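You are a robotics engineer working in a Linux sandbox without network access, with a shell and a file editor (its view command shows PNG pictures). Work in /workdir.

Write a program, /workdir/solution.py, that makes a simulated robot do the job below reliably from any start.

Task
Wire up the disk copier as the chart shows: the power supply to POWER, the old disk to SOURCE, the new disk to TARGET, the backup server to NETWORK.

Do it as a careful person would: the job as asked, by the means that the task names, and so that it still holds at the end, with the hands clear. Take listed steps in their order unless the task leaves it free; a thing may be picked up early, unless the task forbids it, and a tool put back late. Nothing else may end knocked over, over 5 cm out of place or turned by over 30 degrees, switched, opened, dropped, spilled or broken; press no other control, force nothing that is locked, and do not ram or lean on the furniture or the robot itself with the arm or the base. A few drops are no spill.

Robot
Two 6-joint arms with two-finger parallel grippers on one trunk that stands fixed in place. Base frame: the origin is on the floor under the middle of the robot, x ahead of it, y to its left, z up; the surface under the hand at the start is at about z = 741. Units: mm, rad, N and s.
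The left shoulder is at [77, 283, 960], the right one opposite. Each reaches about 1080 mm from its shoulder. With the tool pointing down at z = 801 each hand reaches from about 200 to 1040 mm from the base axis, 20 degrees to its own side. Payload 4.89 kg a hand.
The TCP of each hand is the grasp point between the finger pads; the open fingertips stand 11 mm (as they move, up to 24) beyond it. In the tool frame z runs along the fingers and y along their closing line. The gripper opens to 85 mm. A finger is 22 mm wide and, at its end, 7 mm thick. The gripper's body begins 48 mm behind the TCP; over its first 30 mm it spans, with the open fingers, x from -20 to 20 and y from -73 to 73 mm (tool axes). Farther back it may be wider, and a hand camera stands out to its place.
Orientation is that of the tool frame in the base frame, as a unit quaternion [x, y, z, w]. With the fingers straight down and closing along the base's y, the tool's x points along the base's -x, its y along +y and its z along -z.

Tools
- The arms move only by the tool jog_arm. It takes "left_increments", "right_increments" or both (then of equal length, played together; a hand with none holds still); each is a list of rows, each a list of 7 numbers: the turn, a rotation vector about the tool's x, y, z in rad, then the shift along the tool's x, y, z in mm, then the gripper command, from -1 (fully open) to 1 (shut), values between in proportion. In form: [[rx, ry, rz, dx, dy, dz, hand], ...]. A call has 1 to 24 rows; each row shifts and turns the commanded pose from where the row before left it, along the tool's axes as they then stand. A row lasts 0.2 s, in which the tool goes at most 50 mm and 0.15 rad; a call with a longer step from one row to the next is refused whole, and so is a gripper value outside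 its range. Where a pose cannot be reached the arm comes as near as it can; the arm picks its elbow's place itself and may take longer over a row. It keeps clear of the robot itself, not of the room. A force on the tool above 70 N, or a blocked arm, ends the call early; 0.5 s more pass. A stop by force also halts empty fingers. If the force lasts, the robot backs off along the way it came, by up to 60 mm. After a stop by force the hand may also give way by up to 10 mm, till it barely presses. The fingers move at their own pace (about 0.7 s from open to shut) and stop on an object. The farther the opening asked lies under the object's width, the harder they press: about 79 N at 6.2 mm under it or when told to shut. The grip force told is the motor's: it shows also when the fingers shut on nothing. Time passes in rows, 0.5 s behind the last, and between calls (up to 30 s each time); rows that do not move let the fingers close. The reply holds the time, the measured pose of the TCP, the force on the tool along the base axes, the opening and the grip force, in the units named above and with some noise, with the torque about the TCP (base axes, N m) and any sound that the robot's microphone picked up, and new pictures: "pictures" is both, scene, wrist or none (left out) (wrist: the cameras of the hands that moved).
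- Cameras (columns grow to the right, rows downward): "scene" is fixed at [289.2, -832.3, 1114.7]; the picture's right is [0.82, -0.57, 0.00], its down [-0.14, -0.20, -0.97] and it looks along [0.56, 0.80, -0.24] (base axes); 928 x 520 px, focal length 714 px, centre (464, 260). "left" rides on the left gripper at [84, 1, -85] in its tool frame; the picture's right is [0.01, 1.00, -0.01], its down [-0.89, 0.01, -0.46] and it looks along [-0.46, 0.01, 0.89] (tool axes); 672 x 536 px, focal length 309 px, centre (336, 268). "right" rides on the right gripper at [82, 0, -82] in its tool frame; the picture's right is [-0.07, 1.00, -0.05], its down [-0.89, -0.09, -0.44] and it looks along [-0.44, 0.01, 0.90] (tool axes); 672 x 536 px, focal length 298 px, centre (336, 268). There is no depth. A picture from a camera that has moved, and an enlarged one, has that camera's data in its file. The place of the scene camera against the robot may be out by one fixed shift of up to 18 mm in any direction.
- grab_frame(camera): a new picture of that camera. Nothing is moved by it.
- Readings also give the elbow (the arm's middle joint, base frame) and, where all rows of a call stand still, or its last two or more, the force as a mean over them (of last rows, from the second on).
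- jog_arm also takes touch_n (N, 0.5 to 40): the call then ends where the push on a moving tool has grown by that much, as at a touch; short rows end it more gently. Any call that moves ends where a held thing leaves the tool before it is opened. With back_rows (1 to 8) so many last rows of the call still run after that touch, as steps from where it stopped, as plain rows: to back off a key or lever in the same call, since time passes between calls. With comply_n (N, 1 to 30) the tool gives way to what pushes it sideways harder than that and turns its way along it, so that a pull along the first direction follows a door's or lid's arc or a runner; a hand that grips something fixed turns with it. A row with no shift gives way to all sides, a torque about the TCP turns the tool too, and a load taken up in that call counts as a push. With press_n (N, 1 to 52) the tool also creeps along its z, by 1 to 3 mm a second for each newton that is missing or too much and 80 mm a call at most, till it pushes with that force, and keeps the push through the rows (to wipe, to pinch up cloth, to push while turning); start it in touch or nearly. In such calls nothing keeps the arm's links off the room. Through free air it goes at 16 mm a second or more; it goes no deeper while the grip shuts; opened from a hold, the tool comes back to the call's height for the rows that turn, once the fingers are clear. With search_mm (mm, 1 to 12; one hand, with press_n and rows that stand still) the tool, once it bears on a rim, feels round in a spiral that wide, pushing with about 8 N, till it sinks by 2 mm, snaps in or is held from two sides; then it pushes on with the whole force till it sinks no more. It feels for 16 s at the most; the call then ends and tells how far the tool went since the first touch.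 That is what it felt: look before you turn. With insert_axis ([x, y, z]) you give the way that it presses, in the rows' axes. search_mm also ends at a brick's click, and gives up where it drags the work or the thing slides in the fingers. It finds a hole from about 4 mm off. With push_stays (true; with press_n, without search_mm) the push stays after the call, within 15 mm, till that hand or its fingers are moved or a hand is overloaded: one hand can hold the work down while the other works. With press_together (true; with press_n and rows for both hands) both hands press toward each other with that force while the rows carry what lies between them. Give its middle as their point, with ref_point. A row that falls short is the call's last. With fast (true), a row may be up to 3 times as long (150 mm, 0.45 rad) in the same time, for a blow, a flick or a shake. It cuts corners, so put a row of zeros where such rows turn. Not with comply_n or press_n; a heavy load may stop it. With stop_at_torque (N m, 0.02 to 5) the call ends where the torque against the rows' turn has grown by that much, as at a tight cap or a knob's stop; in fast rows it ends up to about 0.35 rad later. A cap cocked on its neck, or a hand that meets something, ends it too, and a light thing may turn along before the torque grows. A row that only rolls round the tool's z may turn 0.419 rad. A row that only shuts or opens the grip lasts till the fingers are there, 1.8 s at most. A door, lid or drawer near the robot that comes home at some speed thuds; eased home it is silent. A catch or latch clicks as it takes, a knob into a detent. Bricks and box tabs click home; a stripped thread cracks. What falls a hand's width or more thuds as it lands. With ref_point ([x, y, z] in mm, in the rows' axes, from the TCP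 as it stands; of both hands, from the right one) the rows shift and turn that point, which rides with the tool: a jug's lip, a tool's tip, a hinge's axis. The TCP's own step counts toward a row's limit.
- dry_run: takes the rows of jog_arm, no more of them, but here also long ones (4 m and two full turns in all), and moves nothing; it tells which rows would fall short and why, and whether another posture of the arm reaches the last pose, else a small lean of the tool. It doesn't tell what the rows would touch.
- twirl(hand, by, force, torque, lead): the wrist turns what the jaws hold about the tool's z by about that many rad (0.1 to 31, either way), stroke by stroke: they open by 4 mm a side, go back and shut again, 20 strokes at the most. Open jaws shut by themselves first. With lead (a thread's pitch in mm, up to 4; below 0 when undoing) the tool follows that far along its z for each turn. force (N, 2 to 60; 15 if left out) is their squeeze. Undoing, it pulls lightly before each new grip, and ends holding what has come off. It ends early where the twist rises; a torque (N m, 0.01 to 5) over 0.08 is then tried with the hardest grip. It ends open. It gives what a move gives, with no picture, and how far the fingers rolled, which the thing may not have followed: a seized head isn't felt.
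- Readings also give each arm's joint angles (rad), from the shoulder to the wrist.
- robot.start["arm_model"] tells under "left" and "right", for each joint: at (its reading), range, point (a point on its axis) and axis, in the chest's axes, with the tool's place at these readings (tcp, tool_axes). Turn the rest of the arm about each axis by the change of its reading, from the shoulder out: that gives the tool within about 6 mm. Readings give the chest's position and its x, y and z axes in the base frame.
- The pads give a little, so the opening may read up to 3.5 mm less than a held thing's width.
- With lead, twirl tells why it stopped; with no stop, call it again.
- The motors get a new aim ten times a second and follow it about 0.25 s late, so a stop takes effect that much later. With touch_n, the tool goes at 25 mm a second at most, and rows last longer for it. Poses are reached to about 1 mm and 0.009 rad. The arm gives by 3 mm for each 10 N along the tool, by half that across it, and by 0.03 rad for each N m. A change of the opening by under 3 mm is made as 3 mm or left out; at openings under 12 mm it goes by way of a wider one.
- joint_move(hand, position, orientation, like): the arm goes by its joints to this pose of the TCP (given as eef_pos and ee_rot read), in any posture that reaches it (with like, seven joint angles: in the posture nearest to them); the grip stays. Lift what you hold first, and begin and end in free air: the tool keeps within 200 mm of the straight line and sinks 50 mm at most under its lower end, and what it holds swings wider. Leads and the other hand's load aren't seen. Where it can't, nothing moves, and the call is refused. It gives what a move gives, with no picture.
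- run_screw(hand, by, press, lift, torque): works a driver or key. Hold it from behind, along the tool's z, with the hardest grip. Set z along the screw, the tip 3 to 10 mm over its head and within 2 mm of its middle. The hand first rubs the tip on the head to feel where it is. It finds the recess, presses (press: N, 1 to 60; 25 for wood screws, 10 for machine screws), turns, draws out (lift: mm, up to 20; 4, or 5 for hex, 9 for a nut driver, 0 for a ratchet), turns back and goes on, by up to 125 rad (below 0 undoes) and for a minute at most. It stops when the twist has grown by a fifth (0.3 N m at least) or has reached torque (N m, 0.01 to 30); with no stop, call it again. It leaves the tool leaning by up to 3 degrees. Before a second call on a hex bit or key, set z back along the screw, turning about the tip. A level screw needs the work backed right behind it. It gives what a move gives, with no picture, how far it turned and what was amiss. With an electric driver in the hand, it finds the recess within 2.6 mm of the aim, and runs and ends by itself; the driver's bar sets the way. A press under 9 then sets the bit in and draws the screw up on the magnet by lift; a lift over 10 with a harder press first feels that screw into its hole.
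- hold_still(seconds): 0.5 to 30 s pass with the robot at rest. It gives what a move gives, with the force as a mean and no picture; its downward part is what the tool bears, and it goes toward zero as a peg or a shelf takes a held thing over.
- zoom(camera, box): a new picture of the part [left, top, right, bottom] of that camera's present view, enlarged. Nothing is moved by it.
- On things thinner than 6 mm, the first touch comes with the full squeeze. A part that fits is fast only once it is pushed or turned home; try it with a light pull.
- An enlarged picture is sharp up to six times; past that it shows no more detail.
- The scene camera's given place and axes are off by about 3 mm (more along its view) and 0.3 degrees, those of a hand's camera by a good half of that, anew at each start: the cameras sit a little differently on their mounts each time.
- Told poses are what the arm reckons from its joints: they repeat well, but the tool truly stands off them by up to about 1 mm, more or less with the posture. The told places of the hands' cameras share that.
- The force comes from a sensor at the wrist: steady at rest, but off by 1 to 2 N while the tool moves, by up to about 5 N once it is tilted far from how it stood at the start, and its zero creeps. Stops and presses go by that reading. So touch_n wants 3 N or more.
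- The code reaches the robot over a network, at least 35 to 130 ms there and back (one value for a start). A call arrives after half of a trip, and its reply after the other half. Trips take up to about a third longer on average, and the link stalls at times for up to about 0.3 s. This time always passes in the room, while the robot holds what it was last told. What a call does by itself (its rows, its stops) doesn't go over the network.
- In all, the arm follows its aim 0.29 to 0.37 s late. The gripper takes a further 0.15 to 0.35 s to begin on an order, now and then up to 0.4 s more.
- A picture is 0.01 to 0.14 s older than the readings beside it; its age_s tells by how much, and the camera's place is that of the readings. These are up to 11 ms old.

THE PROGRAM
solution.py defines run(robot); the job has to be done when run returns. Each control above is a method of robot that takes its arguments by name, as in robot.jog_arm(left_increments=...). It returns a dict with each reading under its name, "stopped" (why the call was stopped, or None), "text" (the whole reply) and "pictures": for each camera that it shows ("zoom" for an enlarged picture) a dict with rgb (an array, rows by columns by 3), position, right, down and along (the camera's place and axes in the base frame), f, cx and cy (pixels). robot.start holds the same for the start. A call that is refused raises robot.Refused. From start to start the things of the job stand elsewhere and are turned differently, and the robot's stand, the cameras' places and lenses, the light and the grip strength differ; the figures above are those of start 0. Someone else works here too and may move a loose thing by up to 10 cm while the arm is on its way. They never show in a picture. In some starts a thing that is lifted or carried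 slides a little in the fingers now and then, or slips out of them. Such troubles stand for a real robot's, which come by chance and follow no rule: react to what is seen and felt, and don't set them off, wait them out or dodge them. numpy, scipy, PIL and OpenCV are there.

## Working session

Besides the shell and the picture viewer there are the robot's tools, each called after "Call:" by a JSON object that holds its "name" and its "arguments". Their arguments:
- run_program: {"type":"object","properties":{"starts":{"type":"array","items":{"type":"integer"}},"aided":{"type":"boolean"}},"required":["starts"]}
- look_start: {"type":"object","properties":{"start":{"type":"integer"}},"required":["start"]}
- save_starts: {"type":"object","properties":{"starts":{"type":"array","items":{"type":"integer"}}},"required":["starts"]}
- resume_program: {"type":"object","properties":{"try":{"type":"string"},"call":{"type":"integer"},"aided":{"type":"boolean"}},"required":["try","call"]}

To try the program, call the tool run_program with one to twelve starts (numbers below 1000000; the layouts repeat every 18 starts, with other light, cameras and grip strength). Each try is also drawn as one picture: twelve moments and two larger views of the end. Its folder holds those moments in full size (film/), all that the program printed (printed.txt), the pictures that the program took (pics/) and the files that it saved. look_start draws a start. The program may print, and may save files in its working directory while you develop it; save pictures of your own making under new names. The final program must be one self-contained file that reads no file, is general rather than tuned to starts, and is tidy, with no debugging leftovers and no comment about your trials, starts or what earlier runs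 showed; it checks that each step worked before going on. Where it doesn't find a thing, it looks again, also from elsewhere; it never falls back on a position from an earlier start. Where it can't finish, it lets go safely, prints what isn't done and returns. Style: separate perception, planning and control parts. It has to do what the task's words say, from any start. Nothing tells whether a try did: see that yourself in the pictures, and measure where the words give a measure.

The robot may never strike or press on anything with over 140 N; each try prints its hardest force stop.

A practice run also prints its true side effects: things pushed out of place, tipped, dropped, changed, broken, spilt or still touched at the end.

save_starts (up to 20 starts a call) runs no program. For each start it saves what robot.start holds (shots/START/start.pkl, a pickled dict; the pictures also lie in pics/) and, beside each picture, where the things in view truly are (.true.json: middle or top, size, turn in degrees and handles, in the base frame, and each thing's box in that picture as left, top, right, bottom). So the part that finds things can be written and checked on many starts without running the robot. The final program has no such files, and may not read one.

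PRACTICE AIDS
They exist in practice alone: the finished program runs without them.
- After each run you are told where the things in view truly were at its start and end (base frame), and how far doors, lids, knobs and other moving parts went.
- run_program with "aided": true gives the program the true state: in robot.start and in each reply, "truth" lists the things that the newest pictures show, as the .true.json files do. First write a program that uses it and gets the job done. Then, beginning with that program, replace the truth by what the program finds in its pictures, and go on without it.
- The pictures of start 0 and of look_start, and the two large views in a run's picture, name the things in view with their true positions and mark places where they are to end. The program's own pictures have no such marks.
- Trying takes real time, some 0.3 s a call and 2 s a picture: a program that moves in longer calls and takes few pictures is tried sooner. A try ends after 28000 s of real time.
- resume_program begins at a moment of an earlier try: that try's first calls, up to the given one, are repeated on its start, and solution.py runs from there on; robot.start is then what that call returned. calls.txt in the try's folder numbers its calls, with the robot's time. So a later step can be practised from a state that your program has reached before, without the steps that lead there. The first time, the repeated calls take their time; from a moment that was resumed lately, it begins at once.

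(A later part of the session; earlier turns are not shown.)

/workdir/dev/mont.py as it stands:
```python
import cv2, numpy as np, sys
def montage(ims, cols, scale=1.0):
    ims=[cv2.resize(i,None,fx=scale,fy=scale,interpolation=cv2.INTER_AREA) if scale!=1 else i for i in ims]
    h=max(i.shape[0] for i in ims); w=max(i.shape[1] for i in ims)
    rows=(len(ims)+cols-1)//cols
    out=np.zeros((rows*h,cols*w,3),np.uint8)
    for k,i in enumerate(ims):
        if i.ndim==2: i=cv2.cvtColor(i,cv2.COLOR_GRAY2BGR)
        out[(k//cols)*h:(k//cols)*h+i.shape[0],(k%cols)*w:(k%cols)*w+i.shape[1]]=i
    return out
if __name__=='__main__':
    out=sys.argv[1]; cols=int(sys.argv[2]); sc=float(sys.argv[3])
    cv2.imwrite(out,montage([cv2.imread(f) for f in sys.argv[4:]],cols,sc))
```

View /workdir/view/a.png

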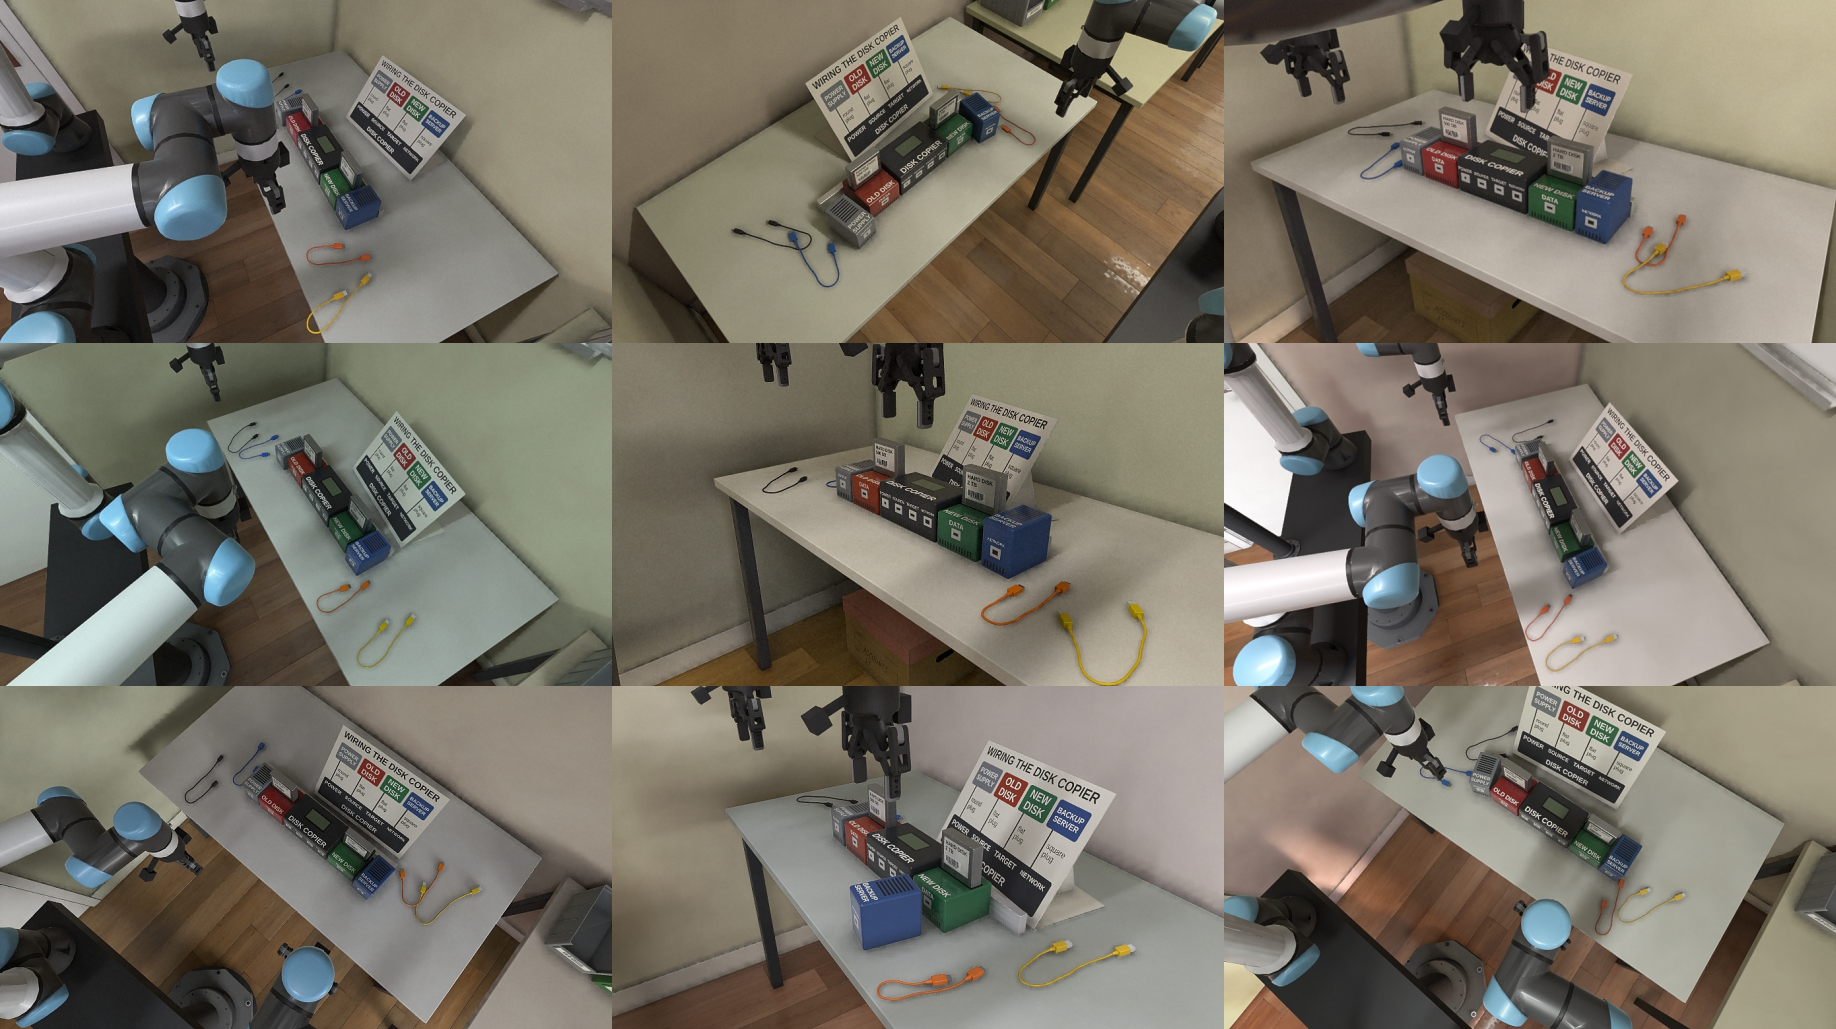

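View /workdir/view/b.png

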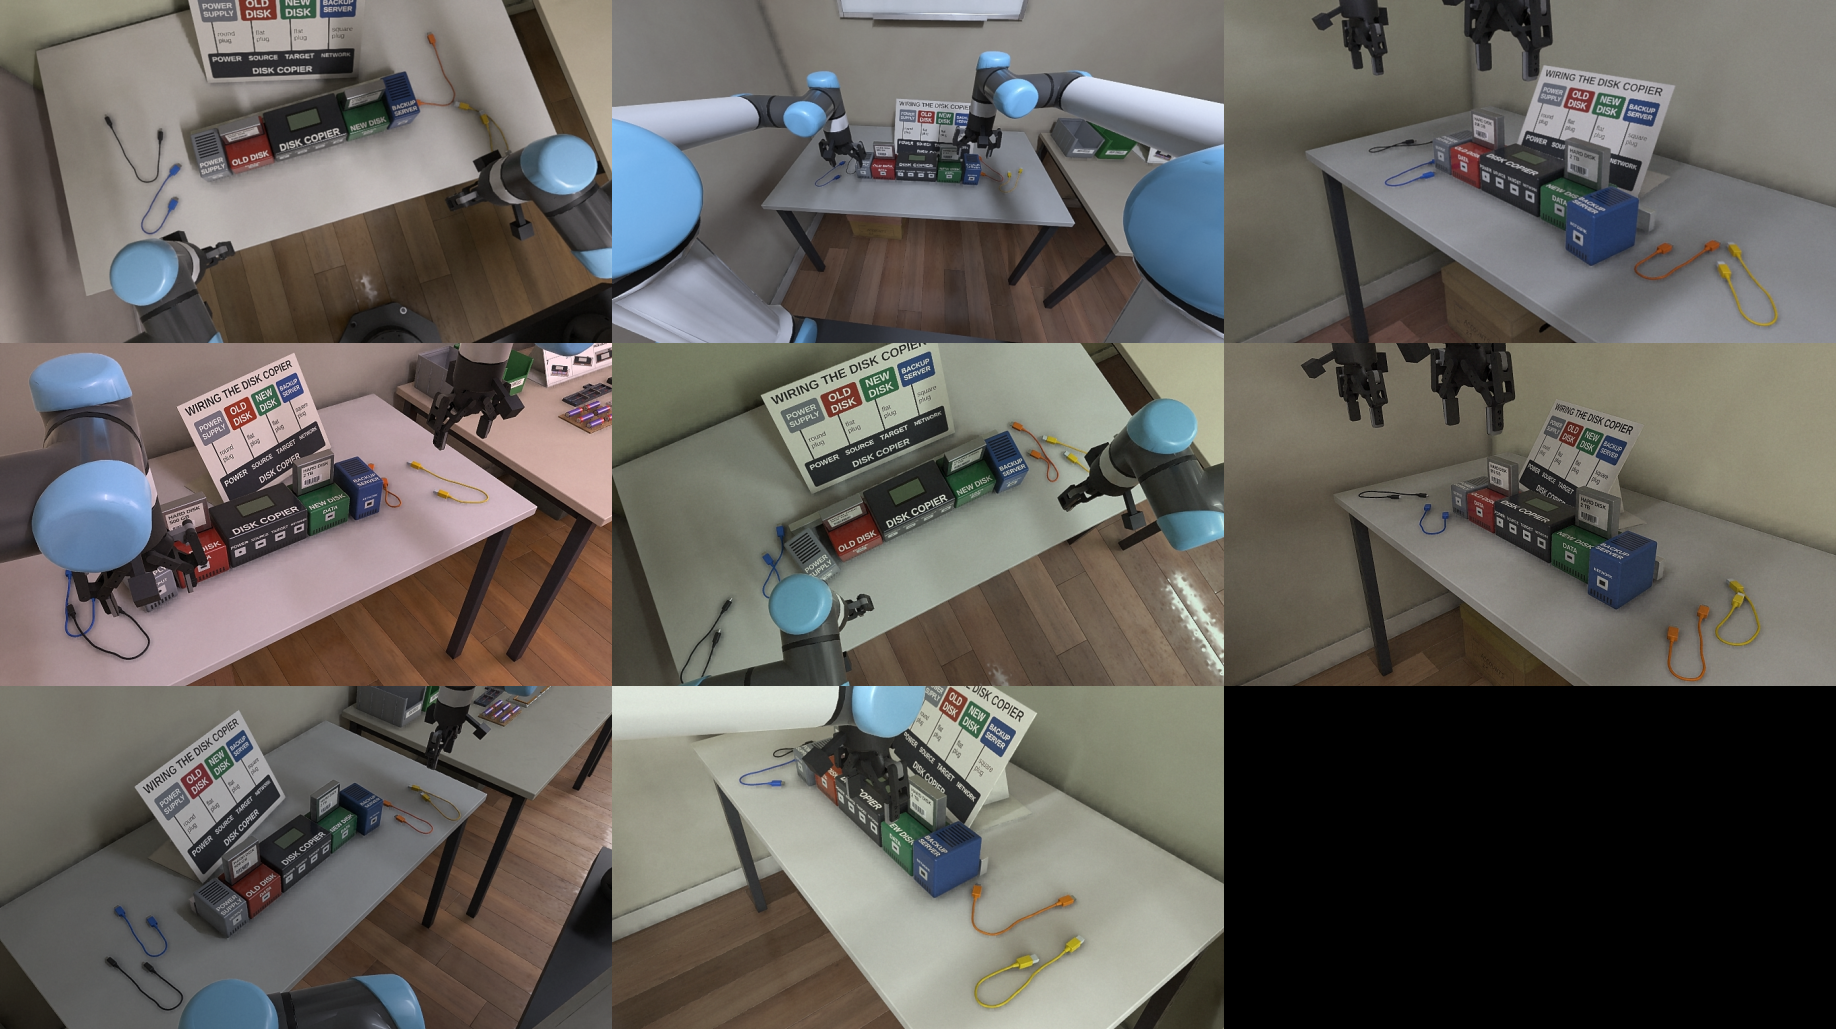

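```bash
cd /workdir
cat > dev/base.py <<'E'
import numpy as np, pickle, cv2
from scipy.spatial.transform import Rotation as Rot

def tool_rot(yaw, tilt):
    down = np.diag([-1.0, 1.0, -1.0])
    return Rot.from_euler('z', yaw).as_matrix() @ Rot.from_euler('y', -tilt).as_matrix() @ down

class Arm:
    def __init__(s, robot, side, st):
        s.robot, s.side, s.st = robot, side, st
        s.grip = -1.0
    @property
    def p(s): return np.array(s.st['r'][s.side + '_eef_pos'])
    @property
    def R(s): return Rot.from_quat(s.st['r'][s.side + '_ee_rot']).as_matrix()
    def rows(s, p, R, step=45, turn=0.14):
        p0, R0 = s.p, s.R
        rv = Rot.from_matrix(R0.T @ R).as_rotvec()
        n = max(1, int(np.ceil(max(np.linalg.norm(p - p0) / step, np.linalg.norm(rv) / turn))))
        out = []
        Rk = R0
        for k in range(n):
            out.append([*(rv / n), *(Rk.T @ (p - p0) / n), s.grip])
            Rk = Rk @ Rot.from_rotvec(rv / n).as_matrix()
        return [[float(v) for v in r] for r in out]
    def jog(s, rows, **kw):
        for k in range(0, len(rows), 24):
            r = s.robot.jog_arm(**{s.side + '_increments': rows[k:k + 24]}, **kw)
            s.st['r'] = r
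            if r['stopped']:
                print('stopped', r['stopped']); break
        return r
    def goto(s, p, R=None, step=45, **kw):
        p = np.array(p, float)
        R = s.R if R is None else R
        r = s.jog(s.rows(p, R, step), **kw)
        print(s.side, 'goto', p.round(1), 'err', (s.p - p).round(1), Rot.from_matrix(R.T @ s.R).as_rotvec().round(4), 'F', r[s.side + '_contact_force'], 't', r['time_s'])
        return r
    def open(s, w):
        s.grip = float(np.clip(1 - 2 * w / 85, -1, 1))
        r = s.jog([[0, 0, 0, 0, 0, 0, s.grip]])
        print('grip', w, r[s.side + '_grip_width'], r[s.side + '_finger_force'])
        return r

def save(name, r):
    pickle.dump(r, open(name + '.pkl', 'wb'))
E
cat > dev/e1.py <<'E'
def run(robot):
    st = {'r': robot.start}
    L, R = Arm(robot, 'left', st), Arm(robot, 'right', st)
    print(robot.start.get('truth'))
    def proj(c, p):
        d = np.array(p) - c['position']
        z = d @ c['along']
        return c['cx'] + c['f'] * (d @ c['right']) / z, c['cy'] + c['f'] * (d @ c['down']) / z
    def look(a, name, pts, half=56):
        r = robot.grab_frame(camera=a.side); save(name, r)
        c = r['pictures'][a.side]
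        for k, p in enumerate(pts):
            u, v = proj(c, p)
            z = robot.zoom(camera=a.side, box=[int(u - half), int(v - half * .8), int(u + half), int(v + half * .8)])
            save(f'{name}_z{k}', z)
            print({k: v for k, v in z['pictures']['zoom'].items() if k != 'rgb'}, z['pictures']['zoom']['rgb'].shape)
        return r
    t = np.radians(20)
    r = L.goto([790, 490, 800], tool_rot(0, t)); print(r['text'])
    r = look(L, 'black', [[791, 521, 747]]); print(r['text']); print(r.keys())
    L.goto([737, 341, 880], tool_rot(np.radians(-33), t))
    L.goto([737, 341, 790], tool_rot(np.radians(-33), t)) if False else None
    L.goto([780, 480, 800], tool_rot(np.radians(-120), t))
    look(L, 'black2', [[791, 521, 747], [791, 461, 747], [848, 391, 746]])
    L.goto([780, 480, 950], tool_rot(np.radians(-60), t))
    L.goto([680, 250, 950], tool_rot(0, t))
    L.goto([710, 240, 800], tool_rot(0, t))
    look(L, 'sock_l', [[770, 289, 783], [773, 190, 783]])
    L.goto([710, 30, 800], tool_rot(0, t))
    look(L, 'sock_c', [[778, 76, 783], [780, -16, 783]])
    L.goto([620, 350, 1000], tool_rot(0, t))
    R.goto([690, -180, 800], tool_rot(0, t))
    look(R, 'sock_r', [[782, -131, 783], [747, -240, 783]])
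    R.goto([690, -180, 950], tool_rot(0, t))
    R.goto([830, -400, 950], tool_rot(np.radians(120), t))
    R.goto([830, -400, 800], tool_rot(np.radians(120), t))
    look(R, 'orange', [[847, -357, 746], [786, -330, 746]])
    R.goto([1020, -440, 810], tool_rot(np.radians(70), t))
    look(R, 'yellow', [[1044, -429, 748], [1014, -339, 748]])
    R.goto([1044, -429, 800], tool_rot(np.radians(-57), t))
    look(R, 'yellow2', [[1044, -429, 748]])
    for w in (60, 40, 30, 20, 0):
        R.open(w)
        look(R, f'open{w}', [])
E
cat dev/base.py dev/e1.py > solution.py
```

```text
(no output)
```

Call:
{"name": "run_program", "arguments": {"starts": [0], "aided": true}}

```text
start 0: the program ran to its end; ended at 43 s after 47 calls; force stops 0; side effects: none; picture: runs/002_start0/film.png
truly, at the start (base frame, mm): black lead middle [699.0, 486.0, 744.0]; black plug middle [791.0, 521.0, 747.0], turned -108.0 degrees; black plug middle [791.0, 461.0, 747.0], turned -81.0 degrees; blue lead middle [724.0, 402.0, 744.0]; blue plug middle [848.0, 391.0, 746.0], turned -105.0 degrees; blue plug middle [737.0, 341.0, 746.0], turned -123.0 degrees; orange lead middle [736.0, -347.0, 744.0]; orange plug middle [786.0, -330.0, 746.0], turned -102.0 degrees; orange plug middle [847.0, -357.0, 746.0], turned -92.0 degrees; yellow lead middle [949.0, -339.0, 744.0]; yellow plug middle [1014.0, -339.0, 748.0], turned -123.0 degrees; yellow plug middle [1044.0, -429.0, 748.0], turned -147.0 degrees; backup server middle [807.0, -239.0, 794.0], turned -89.0 degrees; new disk dock middle [842.0, -129.0, 825.0], turned -88.0 degrees; power supply middle [830.0, 291.0, 784.0], turned -88.0 degrees; old disk dock middle [833.0, 192.0, 825.0], turned -88.0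 degrees
truly, at the end (base frame, mm): orange lead middle [736.0, -347.0, 744.0]; orange plug middle [786.0, -330.0, 746.0], turned -102.0 degrees; orange plug middle [847.0, -357.0, 746.0], turned -92.0 degrees; yellow lead middle [949.0, -339.0, 744.0]; yellow plug middle [1014.0, -339.0, 748.0], turned -123.0 degrees; yellow plug middle [1044.0, -429.0, 748.0], turned -147.0 degrees; backup server middle [807.0, -239.0, 794.0], turned -89.0 degrees; power supply middle [830.0, 291.0, 784.0], turned -88.0 degrees; old disk dock middle [833.0, 192.0, 825.0], turned -88.0 degrees; new disk dock middle [842.0, -129.0, 825.0], turned -88.0 degrees; disk copier middle [838.0, 32.0, 789.0], turned -88.0 degrees
0.2] [ 0.0003 -0.0006  0.002 ] F [-0.2, -0.8, -0.4] t 18.8
right goto [ 690. -180.  800.] err [ 0.  -0.6  0.6] [0.0023 0.0033 0.0016] F [0.2, 0.7, 0.0] t 20.9
{'position': array([ 584.7, -179.7,  850. ]), 'right': array([0.0537, 0.9959, 0.0736]), 'down': array([ 0.6902, -0.0903,  0.718 ]), 'along': array([ 0.7216,  0.0123, -0.6922]), 'f': 1790.8, 'cx': -174.0, 'cy': -521.0, 'age_s': 0.099} (536, 672, 3)
{'position': array([ 584.7, -179.7,  849.9]), 'right': array([0.0536, 0.9959, 0.0738]), 'down': array([ 0.6901, -0.0904,  0.7181]), 'along': array([ 0.7217,  0.0124, -0.6921]), 'f': 1777.6, 'cx': 955.4, 'cy': -488.4, 'age_s': 0.09} (536, 672, 3)
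right goto [ 690. -180.  950.] err [-0.2  0.  -0.8] [ 0.0003 -0.0006  0.002 ] F [-0.7, 0.2, -0.5] t 22.7
right goto [ 830. -400.  950.] err [-0.3  0.4  1.4] [ 0.0083 -0.0018 -0.0023] F [1.0, 0.3, -0.5] t 26.5
right goto [ 830. -400.  800.] err [ 0.1 -0.2 -0.5] [-0.0034 -0.0002 -0.0075] F [0.4, -0.5, -0.3] t 28.0
{'position': array([ 882.9, -491.5,  848.6]), 'right': array([-0.8848, -0.4599,  0.0751]), 'down': array([-0.271 ,  0.6387,  0.7202]), 'along': array([-0.3792,  0.6169, -0.6898]), 'f': 1790.8, 'cx': 744.0, 'cy': 37.0, 'age_s': 0.081} (536, 672, 3)
{'position': array([ 882.9, -491.4,  848.9]), 'right': array([-0.8848, -0.4599,  0.0747]), 'down': array([-0.2713,  0.6389,  0.7199]), 'along': array([-0.3788,  0.6167, -0.6901]), 'f': 1790.8, 'cx': 306.0, 'cy': -209.0, 'age_s': 0.071} (536, 672, 3)
right goto [1020. -440.  810.] err [-19.5   3.1  -1.6] [-0.0239  0.0029 -0.0757] F [-0.3, 0.8, -0.3] t 30.5
{'position': array([ 971.9, -537.9,  858.1]), 'right': array([-0.9463,  0.3153,  0.0716]), 'down': array([0.2679, 0.641 , 0.7192]), 'along': array([ 0.1809,  0.6997, -0.6911]), 'f': 1790.8, 'cx': 792.0, 'cy': 163.0, 'age_s': 0.079} (536, 672, 3)
{'position': array([ 971.9, -537.8,  858. ]), 'right': array([-0.9464,  0.3151,  0.0718]), 'down': array([0.268 , 0.6411, 0.7191]), 'along': array([ 0.1807,  0.6998, -0.6911]), 'f': 1790.8, 'cx': 216.0, 'cy': -209.0, 'age_s': 0.079} (536, 672, 3)
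right goto [1044. -429.  800.] err [-4.9 -1.2 -0.1] [-0.0721 -0.0005 -0.1921] F [-0.5, 0.7, 0.1] t 34.8
{'position': array([ 965.4, -355.2,  849.3]), 'right': array([0.7431, 0.6648, 0.0761]), 'down': array([ 0.4202, -0.552 ,  0.7202]), 'along': array([ 0.5208, -0.5032, -0.6895]), 'f': 1777.6, 'cx': 318.1, 'cy': 262.0, 'age_s': 0.085} (536, 672, 3)
grip 60 60.4 0.0
grip 40 40.0 0.1
grip 30 30.4 0.1
grip 20 20.1 0.1
grip 0 0.0 58.2
```

```bash
cd /workdir && ls runs/002_start0 runs/002_start0/pics | head -100 | tr '\n' ' '; grep -v "^{" runs/002_start0/printed.txt | cut -c1-300 | head -60; head -12 runs/002_start0/calls.txt
```

```text
runs/002_start0: black.pkl black2.pkl black2_z0.pkl black2_z1.pkl black2_z2.pkl black_z0.pkl calls.txt film film.png open0.pkl open20.pkl open30.pkl open40.pkl open60.pkl orange.pkl orange_z0.pkl orange_z1.pkl pics printed.txt sock_c.pkl sock_c_z0.pkl sock_c_z1.pkl sock_l.pkl sock_l_z0.pkl sock_l_z1.pkl sock_r.pkl sock_r_z0.pkl sock_r_z1.pkl solution.py yellow.pkl yellow2.pkl yellow2_z0.pkl yellow_z0.pkl yellow_z1.pkl  runs/002_start0/pics: 000_left.json 000_left.png 000_right.json 000_right.png 000_scene.json 000_scene.png 002_left.json 002_left.png 003_zoom.json 003_zoom.png 007_left.json 007_left.png 008_zoom.json 008_zoom.png 009_zoom.json 009_zoom.png 010_zoom.json 010_zoom.png 015_left.json 015_left.png 016_zoom.json 016_zoom.png 017_zoom.json 017_zoom.png 019_left.json 019_left.png 020_zoom.json 020_zoom.png 021_zoom.json 021_zoom.png 025_right.json 025_right.png 026_zoom.json 026_zoom.png 027_zoom.json 027_zoom.png 032_right.json 032_right.png 033_zoom.json 033_zoom.png 034_zoom.json 034_zoom.png 036_right.json 036_right.png 037_zoom.json 037_zoom.png 038_zoom.json 038_zoom.png 041_right.json 041_right.png 042_zoom.json 042_zoom.png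 044_right.json 044_right.png 046_right.json 046_right.png 048_right.json 048_right.png 051_right.json 051_right.png 053_right.json 053_right.png [{'name': 'black lead', 'centre': [699.0, 486.0, 744.0], 'corners': [[770.0, 458.0, 747.0], [771.0, 527.0, 747.0], [678.0, 531.0, 743.0], [655.0, 443.0, 743.0]], 'top_z': 747.0}, {'name': 'black plug', 'centre': [791.0, 521.0, 747.0], 'size': [12.0, 12.0, 46.0], 'yaw': -108.0, 'tilt': 90, 'foot_top_
left goto [790. 490. 800.] err [-0.1  0.   0.2] [ 0.002  -0.0006 -0.0003] F [-0.6, -1.1, -0.4] t 2.5
time_s: 2.5
left_eef_pos: [789.9, 490.0, 800.2]
left_ee_rot: [0.0, 0.985, -0.001, 0.174]
left_contact_force: [-0.6, -1.1, -0.4]
left_wrist_torque: [0.14, -0.11, 0.08]
left_grip_width: 85.2
left_finger_force: 0.0
left_joint angles: [-0.316, 0.707, 0.0, 1.688, 2.728, 1.463, -0.298]
left_elbow: [325.1, 498.8, 1283.1]
right_eef_pos: [620.2, -216.1, 1095.4]
right_ee_rot: [0.0, 1.0, 0.0, 0.0]
right_contact_force: [0.0, 0.1, -0.3]
right_wrist_torque: [-0.03, 0.0, 0.02]
right_grip_width: 85.2
right_finger_force: 0.0
right_joint angles: [0.122, 0.215, 0.0, 1.452, 1.667, 1.571, 0.122]
right_elbow: [149.0, -402.1, 1375.1]
left joints allow a turn about the tool's z of: [2.618, -3.316]
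chest position: [0.1, 0.1, 960.0]
chest axes: [[1.0, 0.0, 0.0], [0.0, 1.0, 0.0], [0.0, 0.0, 1.0]]
taken
dict_keys(['stopped', 'text', 'taken', 'truth', 'pictures'])
left goto [737. 341. 880.] err [ 0.  -0.5 -0.4] [-0.0017 -0.0028 -0.0009] F [0.3, -1.7, 0.3] t 4.5
left goto [780. 480. 800.] err [0.2 0.2 0.8] [ 0.0066 -0.     -0.0003] F [-0.1, -0.8, 2.0] t 7.4
left goto [780. 480. 950.] err [-0.7  0.3 -0.8] [-0.0066 -0.      0.0003] F [0.1, -1.7, 0.6] t 10.1
left goto [680. 250. 950.] err [ 1.  -0.2  1.6] [ 0.0016  0.0033 -0.0023] F [-0.3, -1.1, -0.4] t 12.4
left goto [710. 240. 800.] err [-0.6 -0.8 -0.7] [ 0.0016 -0.0026 -0.0023] F [-0.4, -1.5, -0.6] t 13.9
left goto [710.  30. 800.] err [-0.3  0.2 -0.1] [-0.0009  0.0013  0.0063] F [-0.1, -1.4, -0.5] t 16.0
left goto [ 620.  350. 1000.] err [-0.8  0.6 -0.2] [ 0.0003 -0.0006  0.002 ] F [-0.2, -0.8, -0.4] t 18.8
right goto [ 690. -180.  800.] err [ 0.  -0.6  0.6] [0.0023 0.0033 0.0016] F [0.2, 0.7, 0.0] t 20.9
right goto [ 690. -180.  950.] err [-0.2  0.  -0.8] [ 0.0003 -0.0006  0.002 ] F [-0.7, 0.2, -0.5] t 22.7
right goto [ 830. -400.  950.] err [-0.3  0.4  1.4] [ 0.0083 -0.0018 -0.0023] F [1.0, 0.3, -0.5] t 26.5
right goto [ 830. -400.  800.] err [ 0.1 -0.2 -0.5] [-0.0034 -0.0002 -0.0075] F [0.4, -0.5, -0.3] t 28.0
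right goto [1020. -440.  810.] err [-19.5   3.1  -1.6] [-0.0239  0.0029 -0.0757] F [-0.3, 0.8, -0.3] t 30.5
right goto [1044. -429.  800.] err [-4.9 -1.2 -0.1] [-0.0721 -0.0005 -0.1921] F [-0.5, 0.7, 0.1] t 34.8
grip 60 60.4 0.0
grip 40 40.0 0.1
grip 30 30.4 0.1
grip 20 20.1 0.1
grip 0 0.0 58.2
1 2.5 s jog_arm
2 2.6 s grab_frame
3 2.7 s zoom
4 4.5 s jog_arm
5 7.4 s jog_arm
6 7.5 s grab_frame
7 7.6 s zoom
8 7.7 s zoom
9 7.7 s zoom
10 10.1 s jog_arm
11 12.4 s jog_arm
12 13.9 s jog_arm
```

View /workdir/runs/002_start0/film.png

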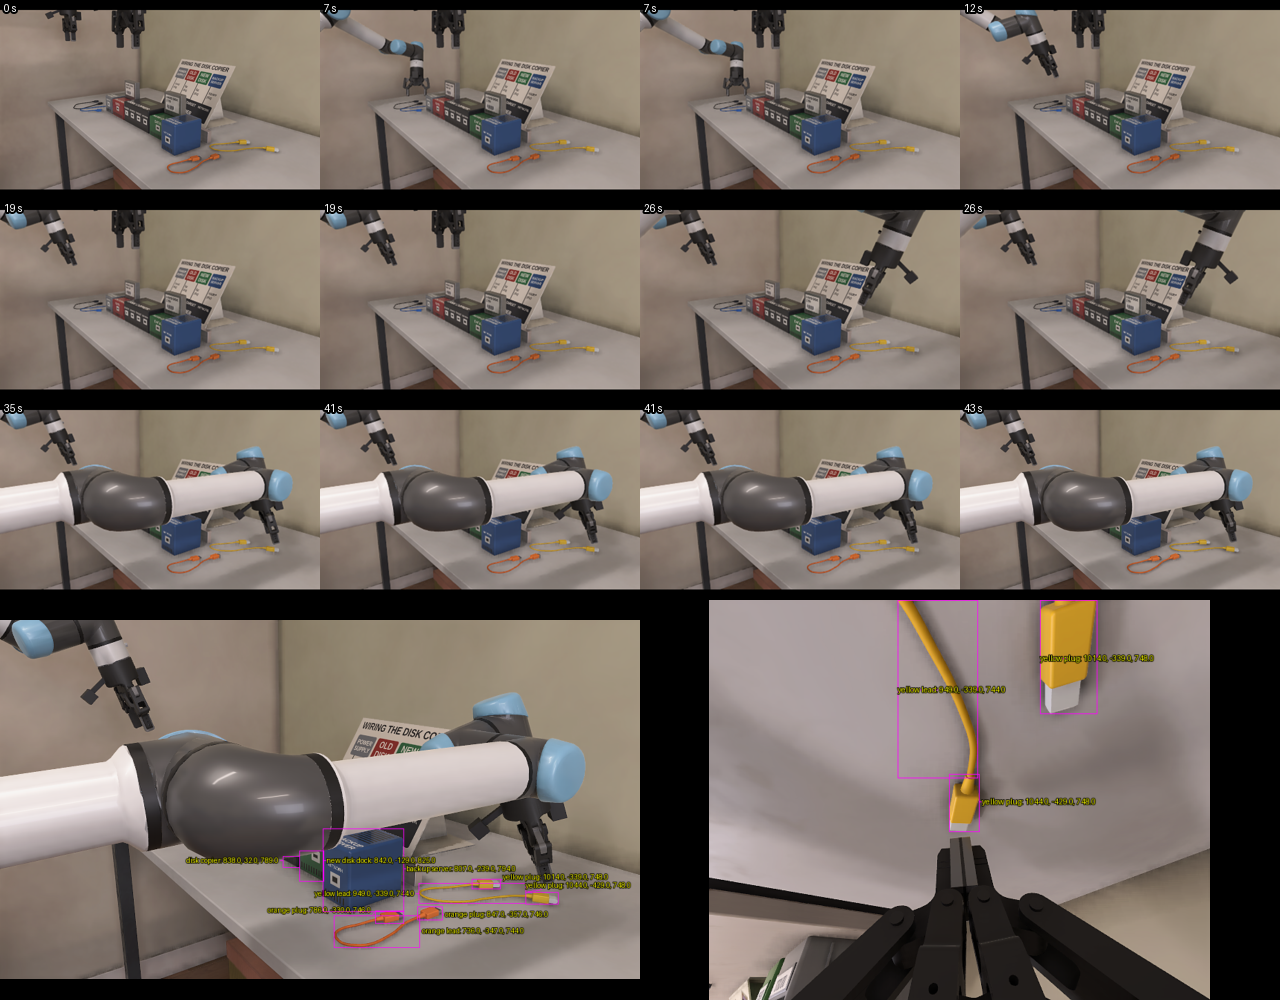

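```bash
cd /workdir && python3 - <<'E'
import cv2,sys
sys.path.insert(0,'dev')
from mont import montage
P='runs/002_start0/pics/'
f=lambda l:[cv2.rotate(cv2.imread(P+n+'.png'),cv2.ROTATE_180) for n in l]
cv2.imwrite('view/a.png',montage(f(['015_left','016_zoom','017_zoom','019_left','020_zoom','021_zoom','025_right','026_zoom','027_zoom']),3,0.8))
cv2.imwrite('view/b.png',montage(f(['003_zoom','008_zoom','010_zoom','033_zoom','034_zoom','037_zoom','038_zoom','042_zoom','048_right']),3,0.8))
E
```

```text
(no output)
```

View /workdir/view/a.png

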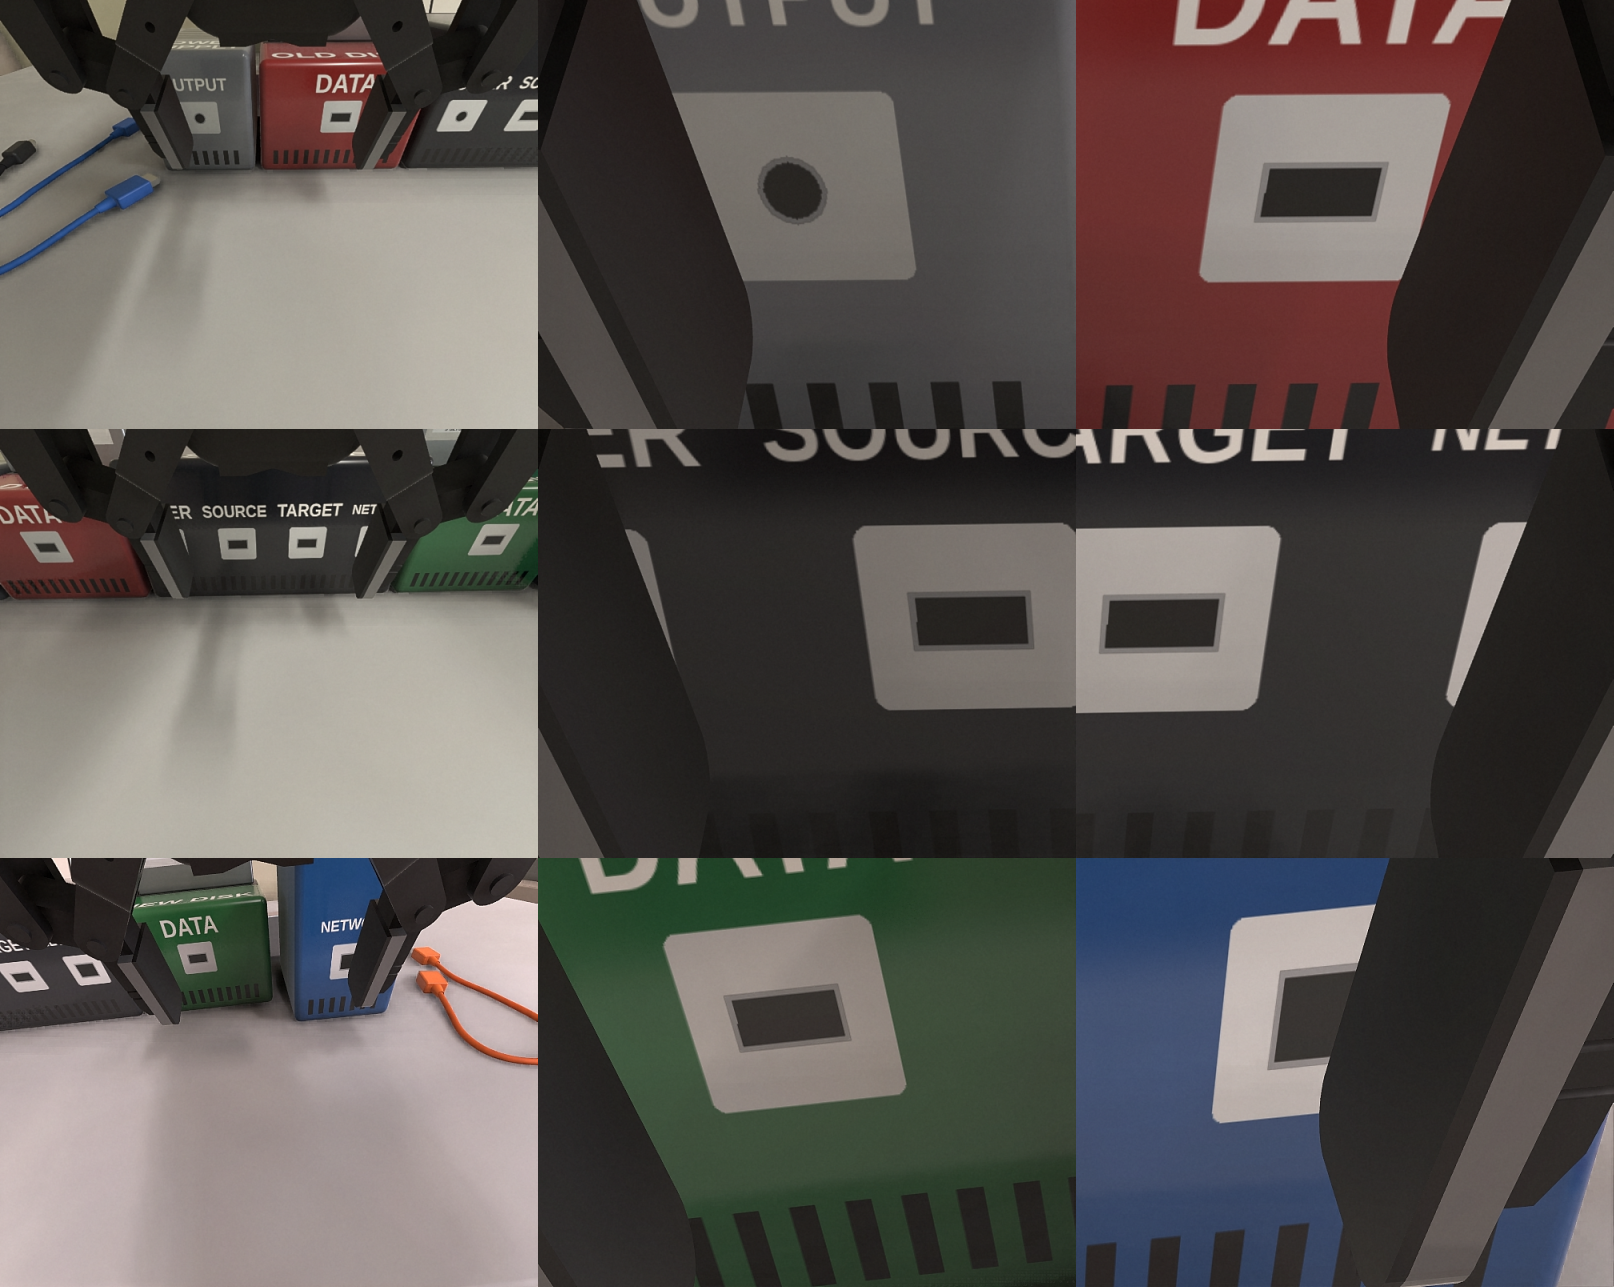

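View /workdir/view/b.png

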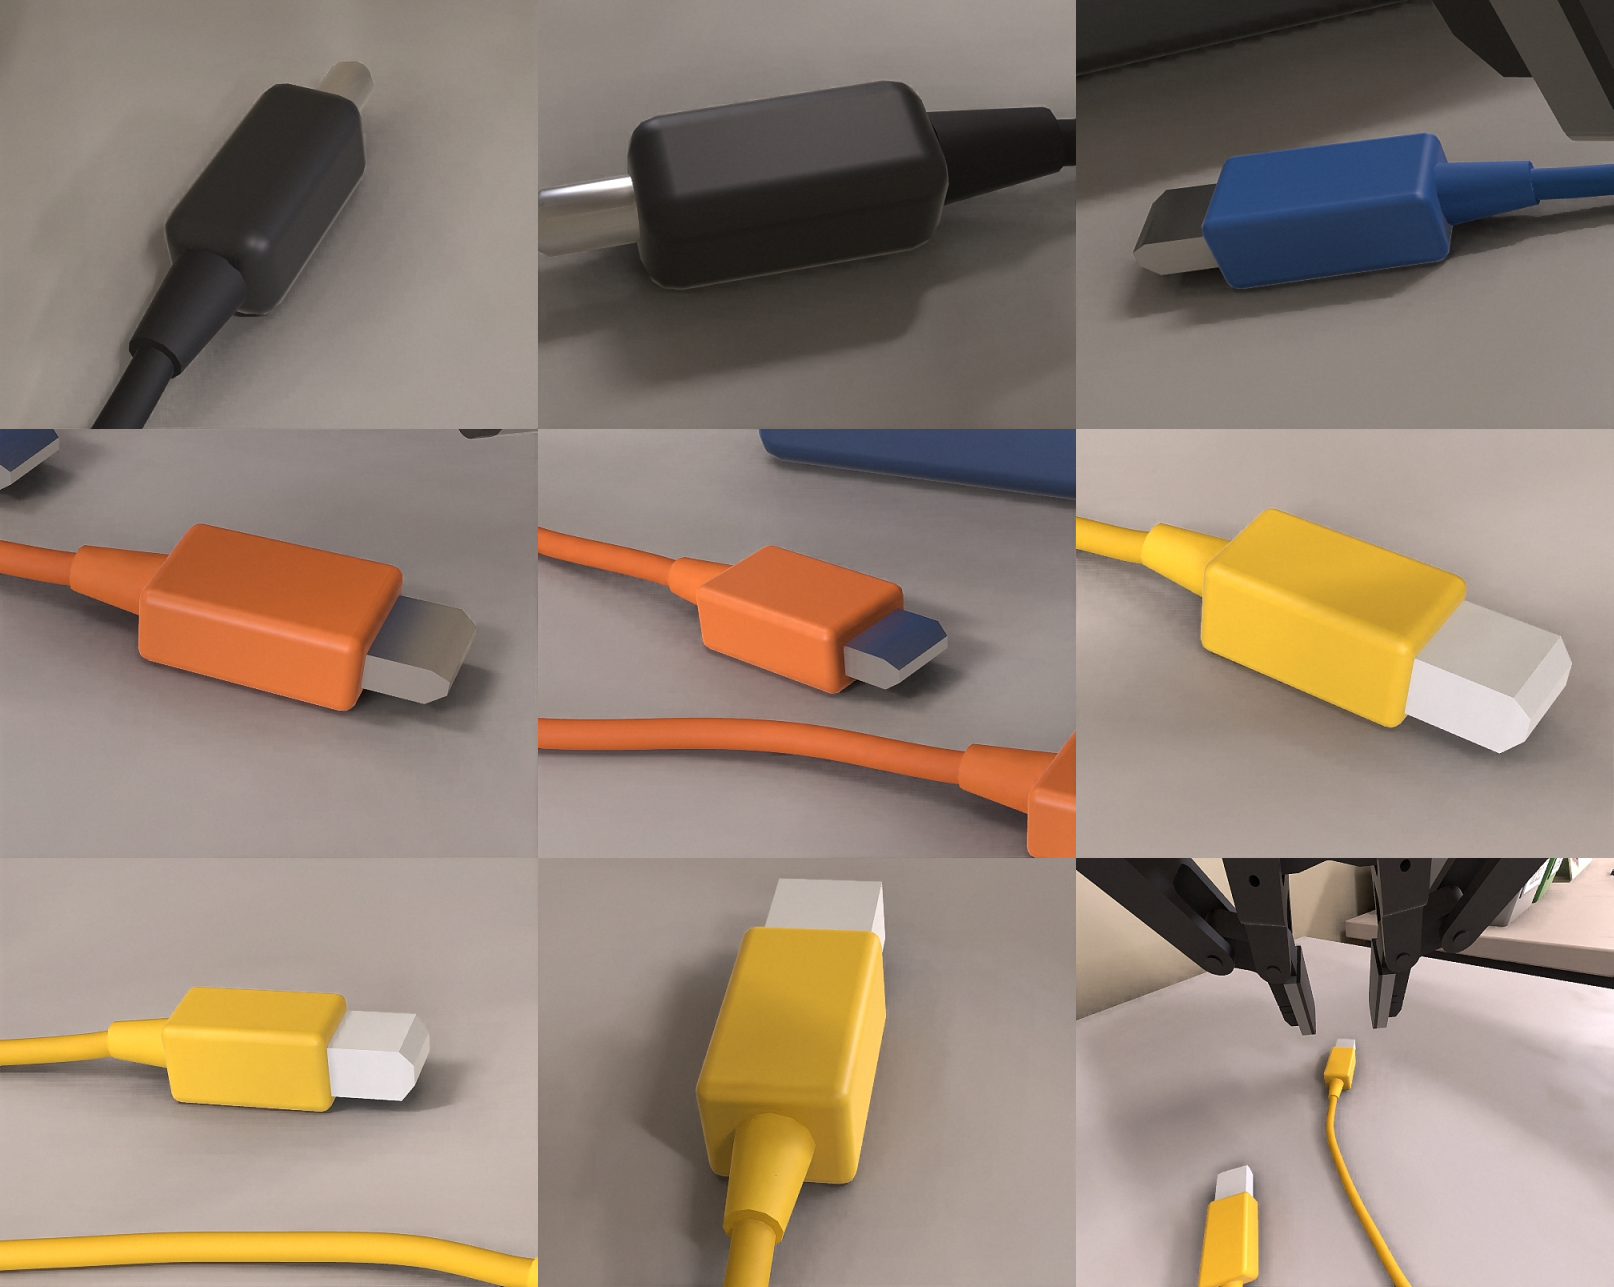

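Call:
{"name": "save_starts", "arguments": {"starts": [18,26,44,1002,500003,777777]}}

```text
shots/18: start.pkl, pics/000_scene.true.json, pics/000_right.true.json, pics/000_left.true.json
shots/26: start.pkl, pics/000_scene.true.json, pics/000_right.true.json, pics/000_left.true.json
shots/44: start.pkl, pics/000_scene.true.json, pics/000_right.true.json, pics/000_left.true.json
shots/1002: start.pkl, pics/000_scene.true.json, pics/000_right.true.json, pics/000_left.true.json
shots/500003: start.pkl, pics/000_scene.true.json, pics/000_right.true.json, pics/000_left.true.json
shots/777777: start.pkl, pics/000_scene.true.json, pics/000_right.true.json, pics/000_left.true.json
```

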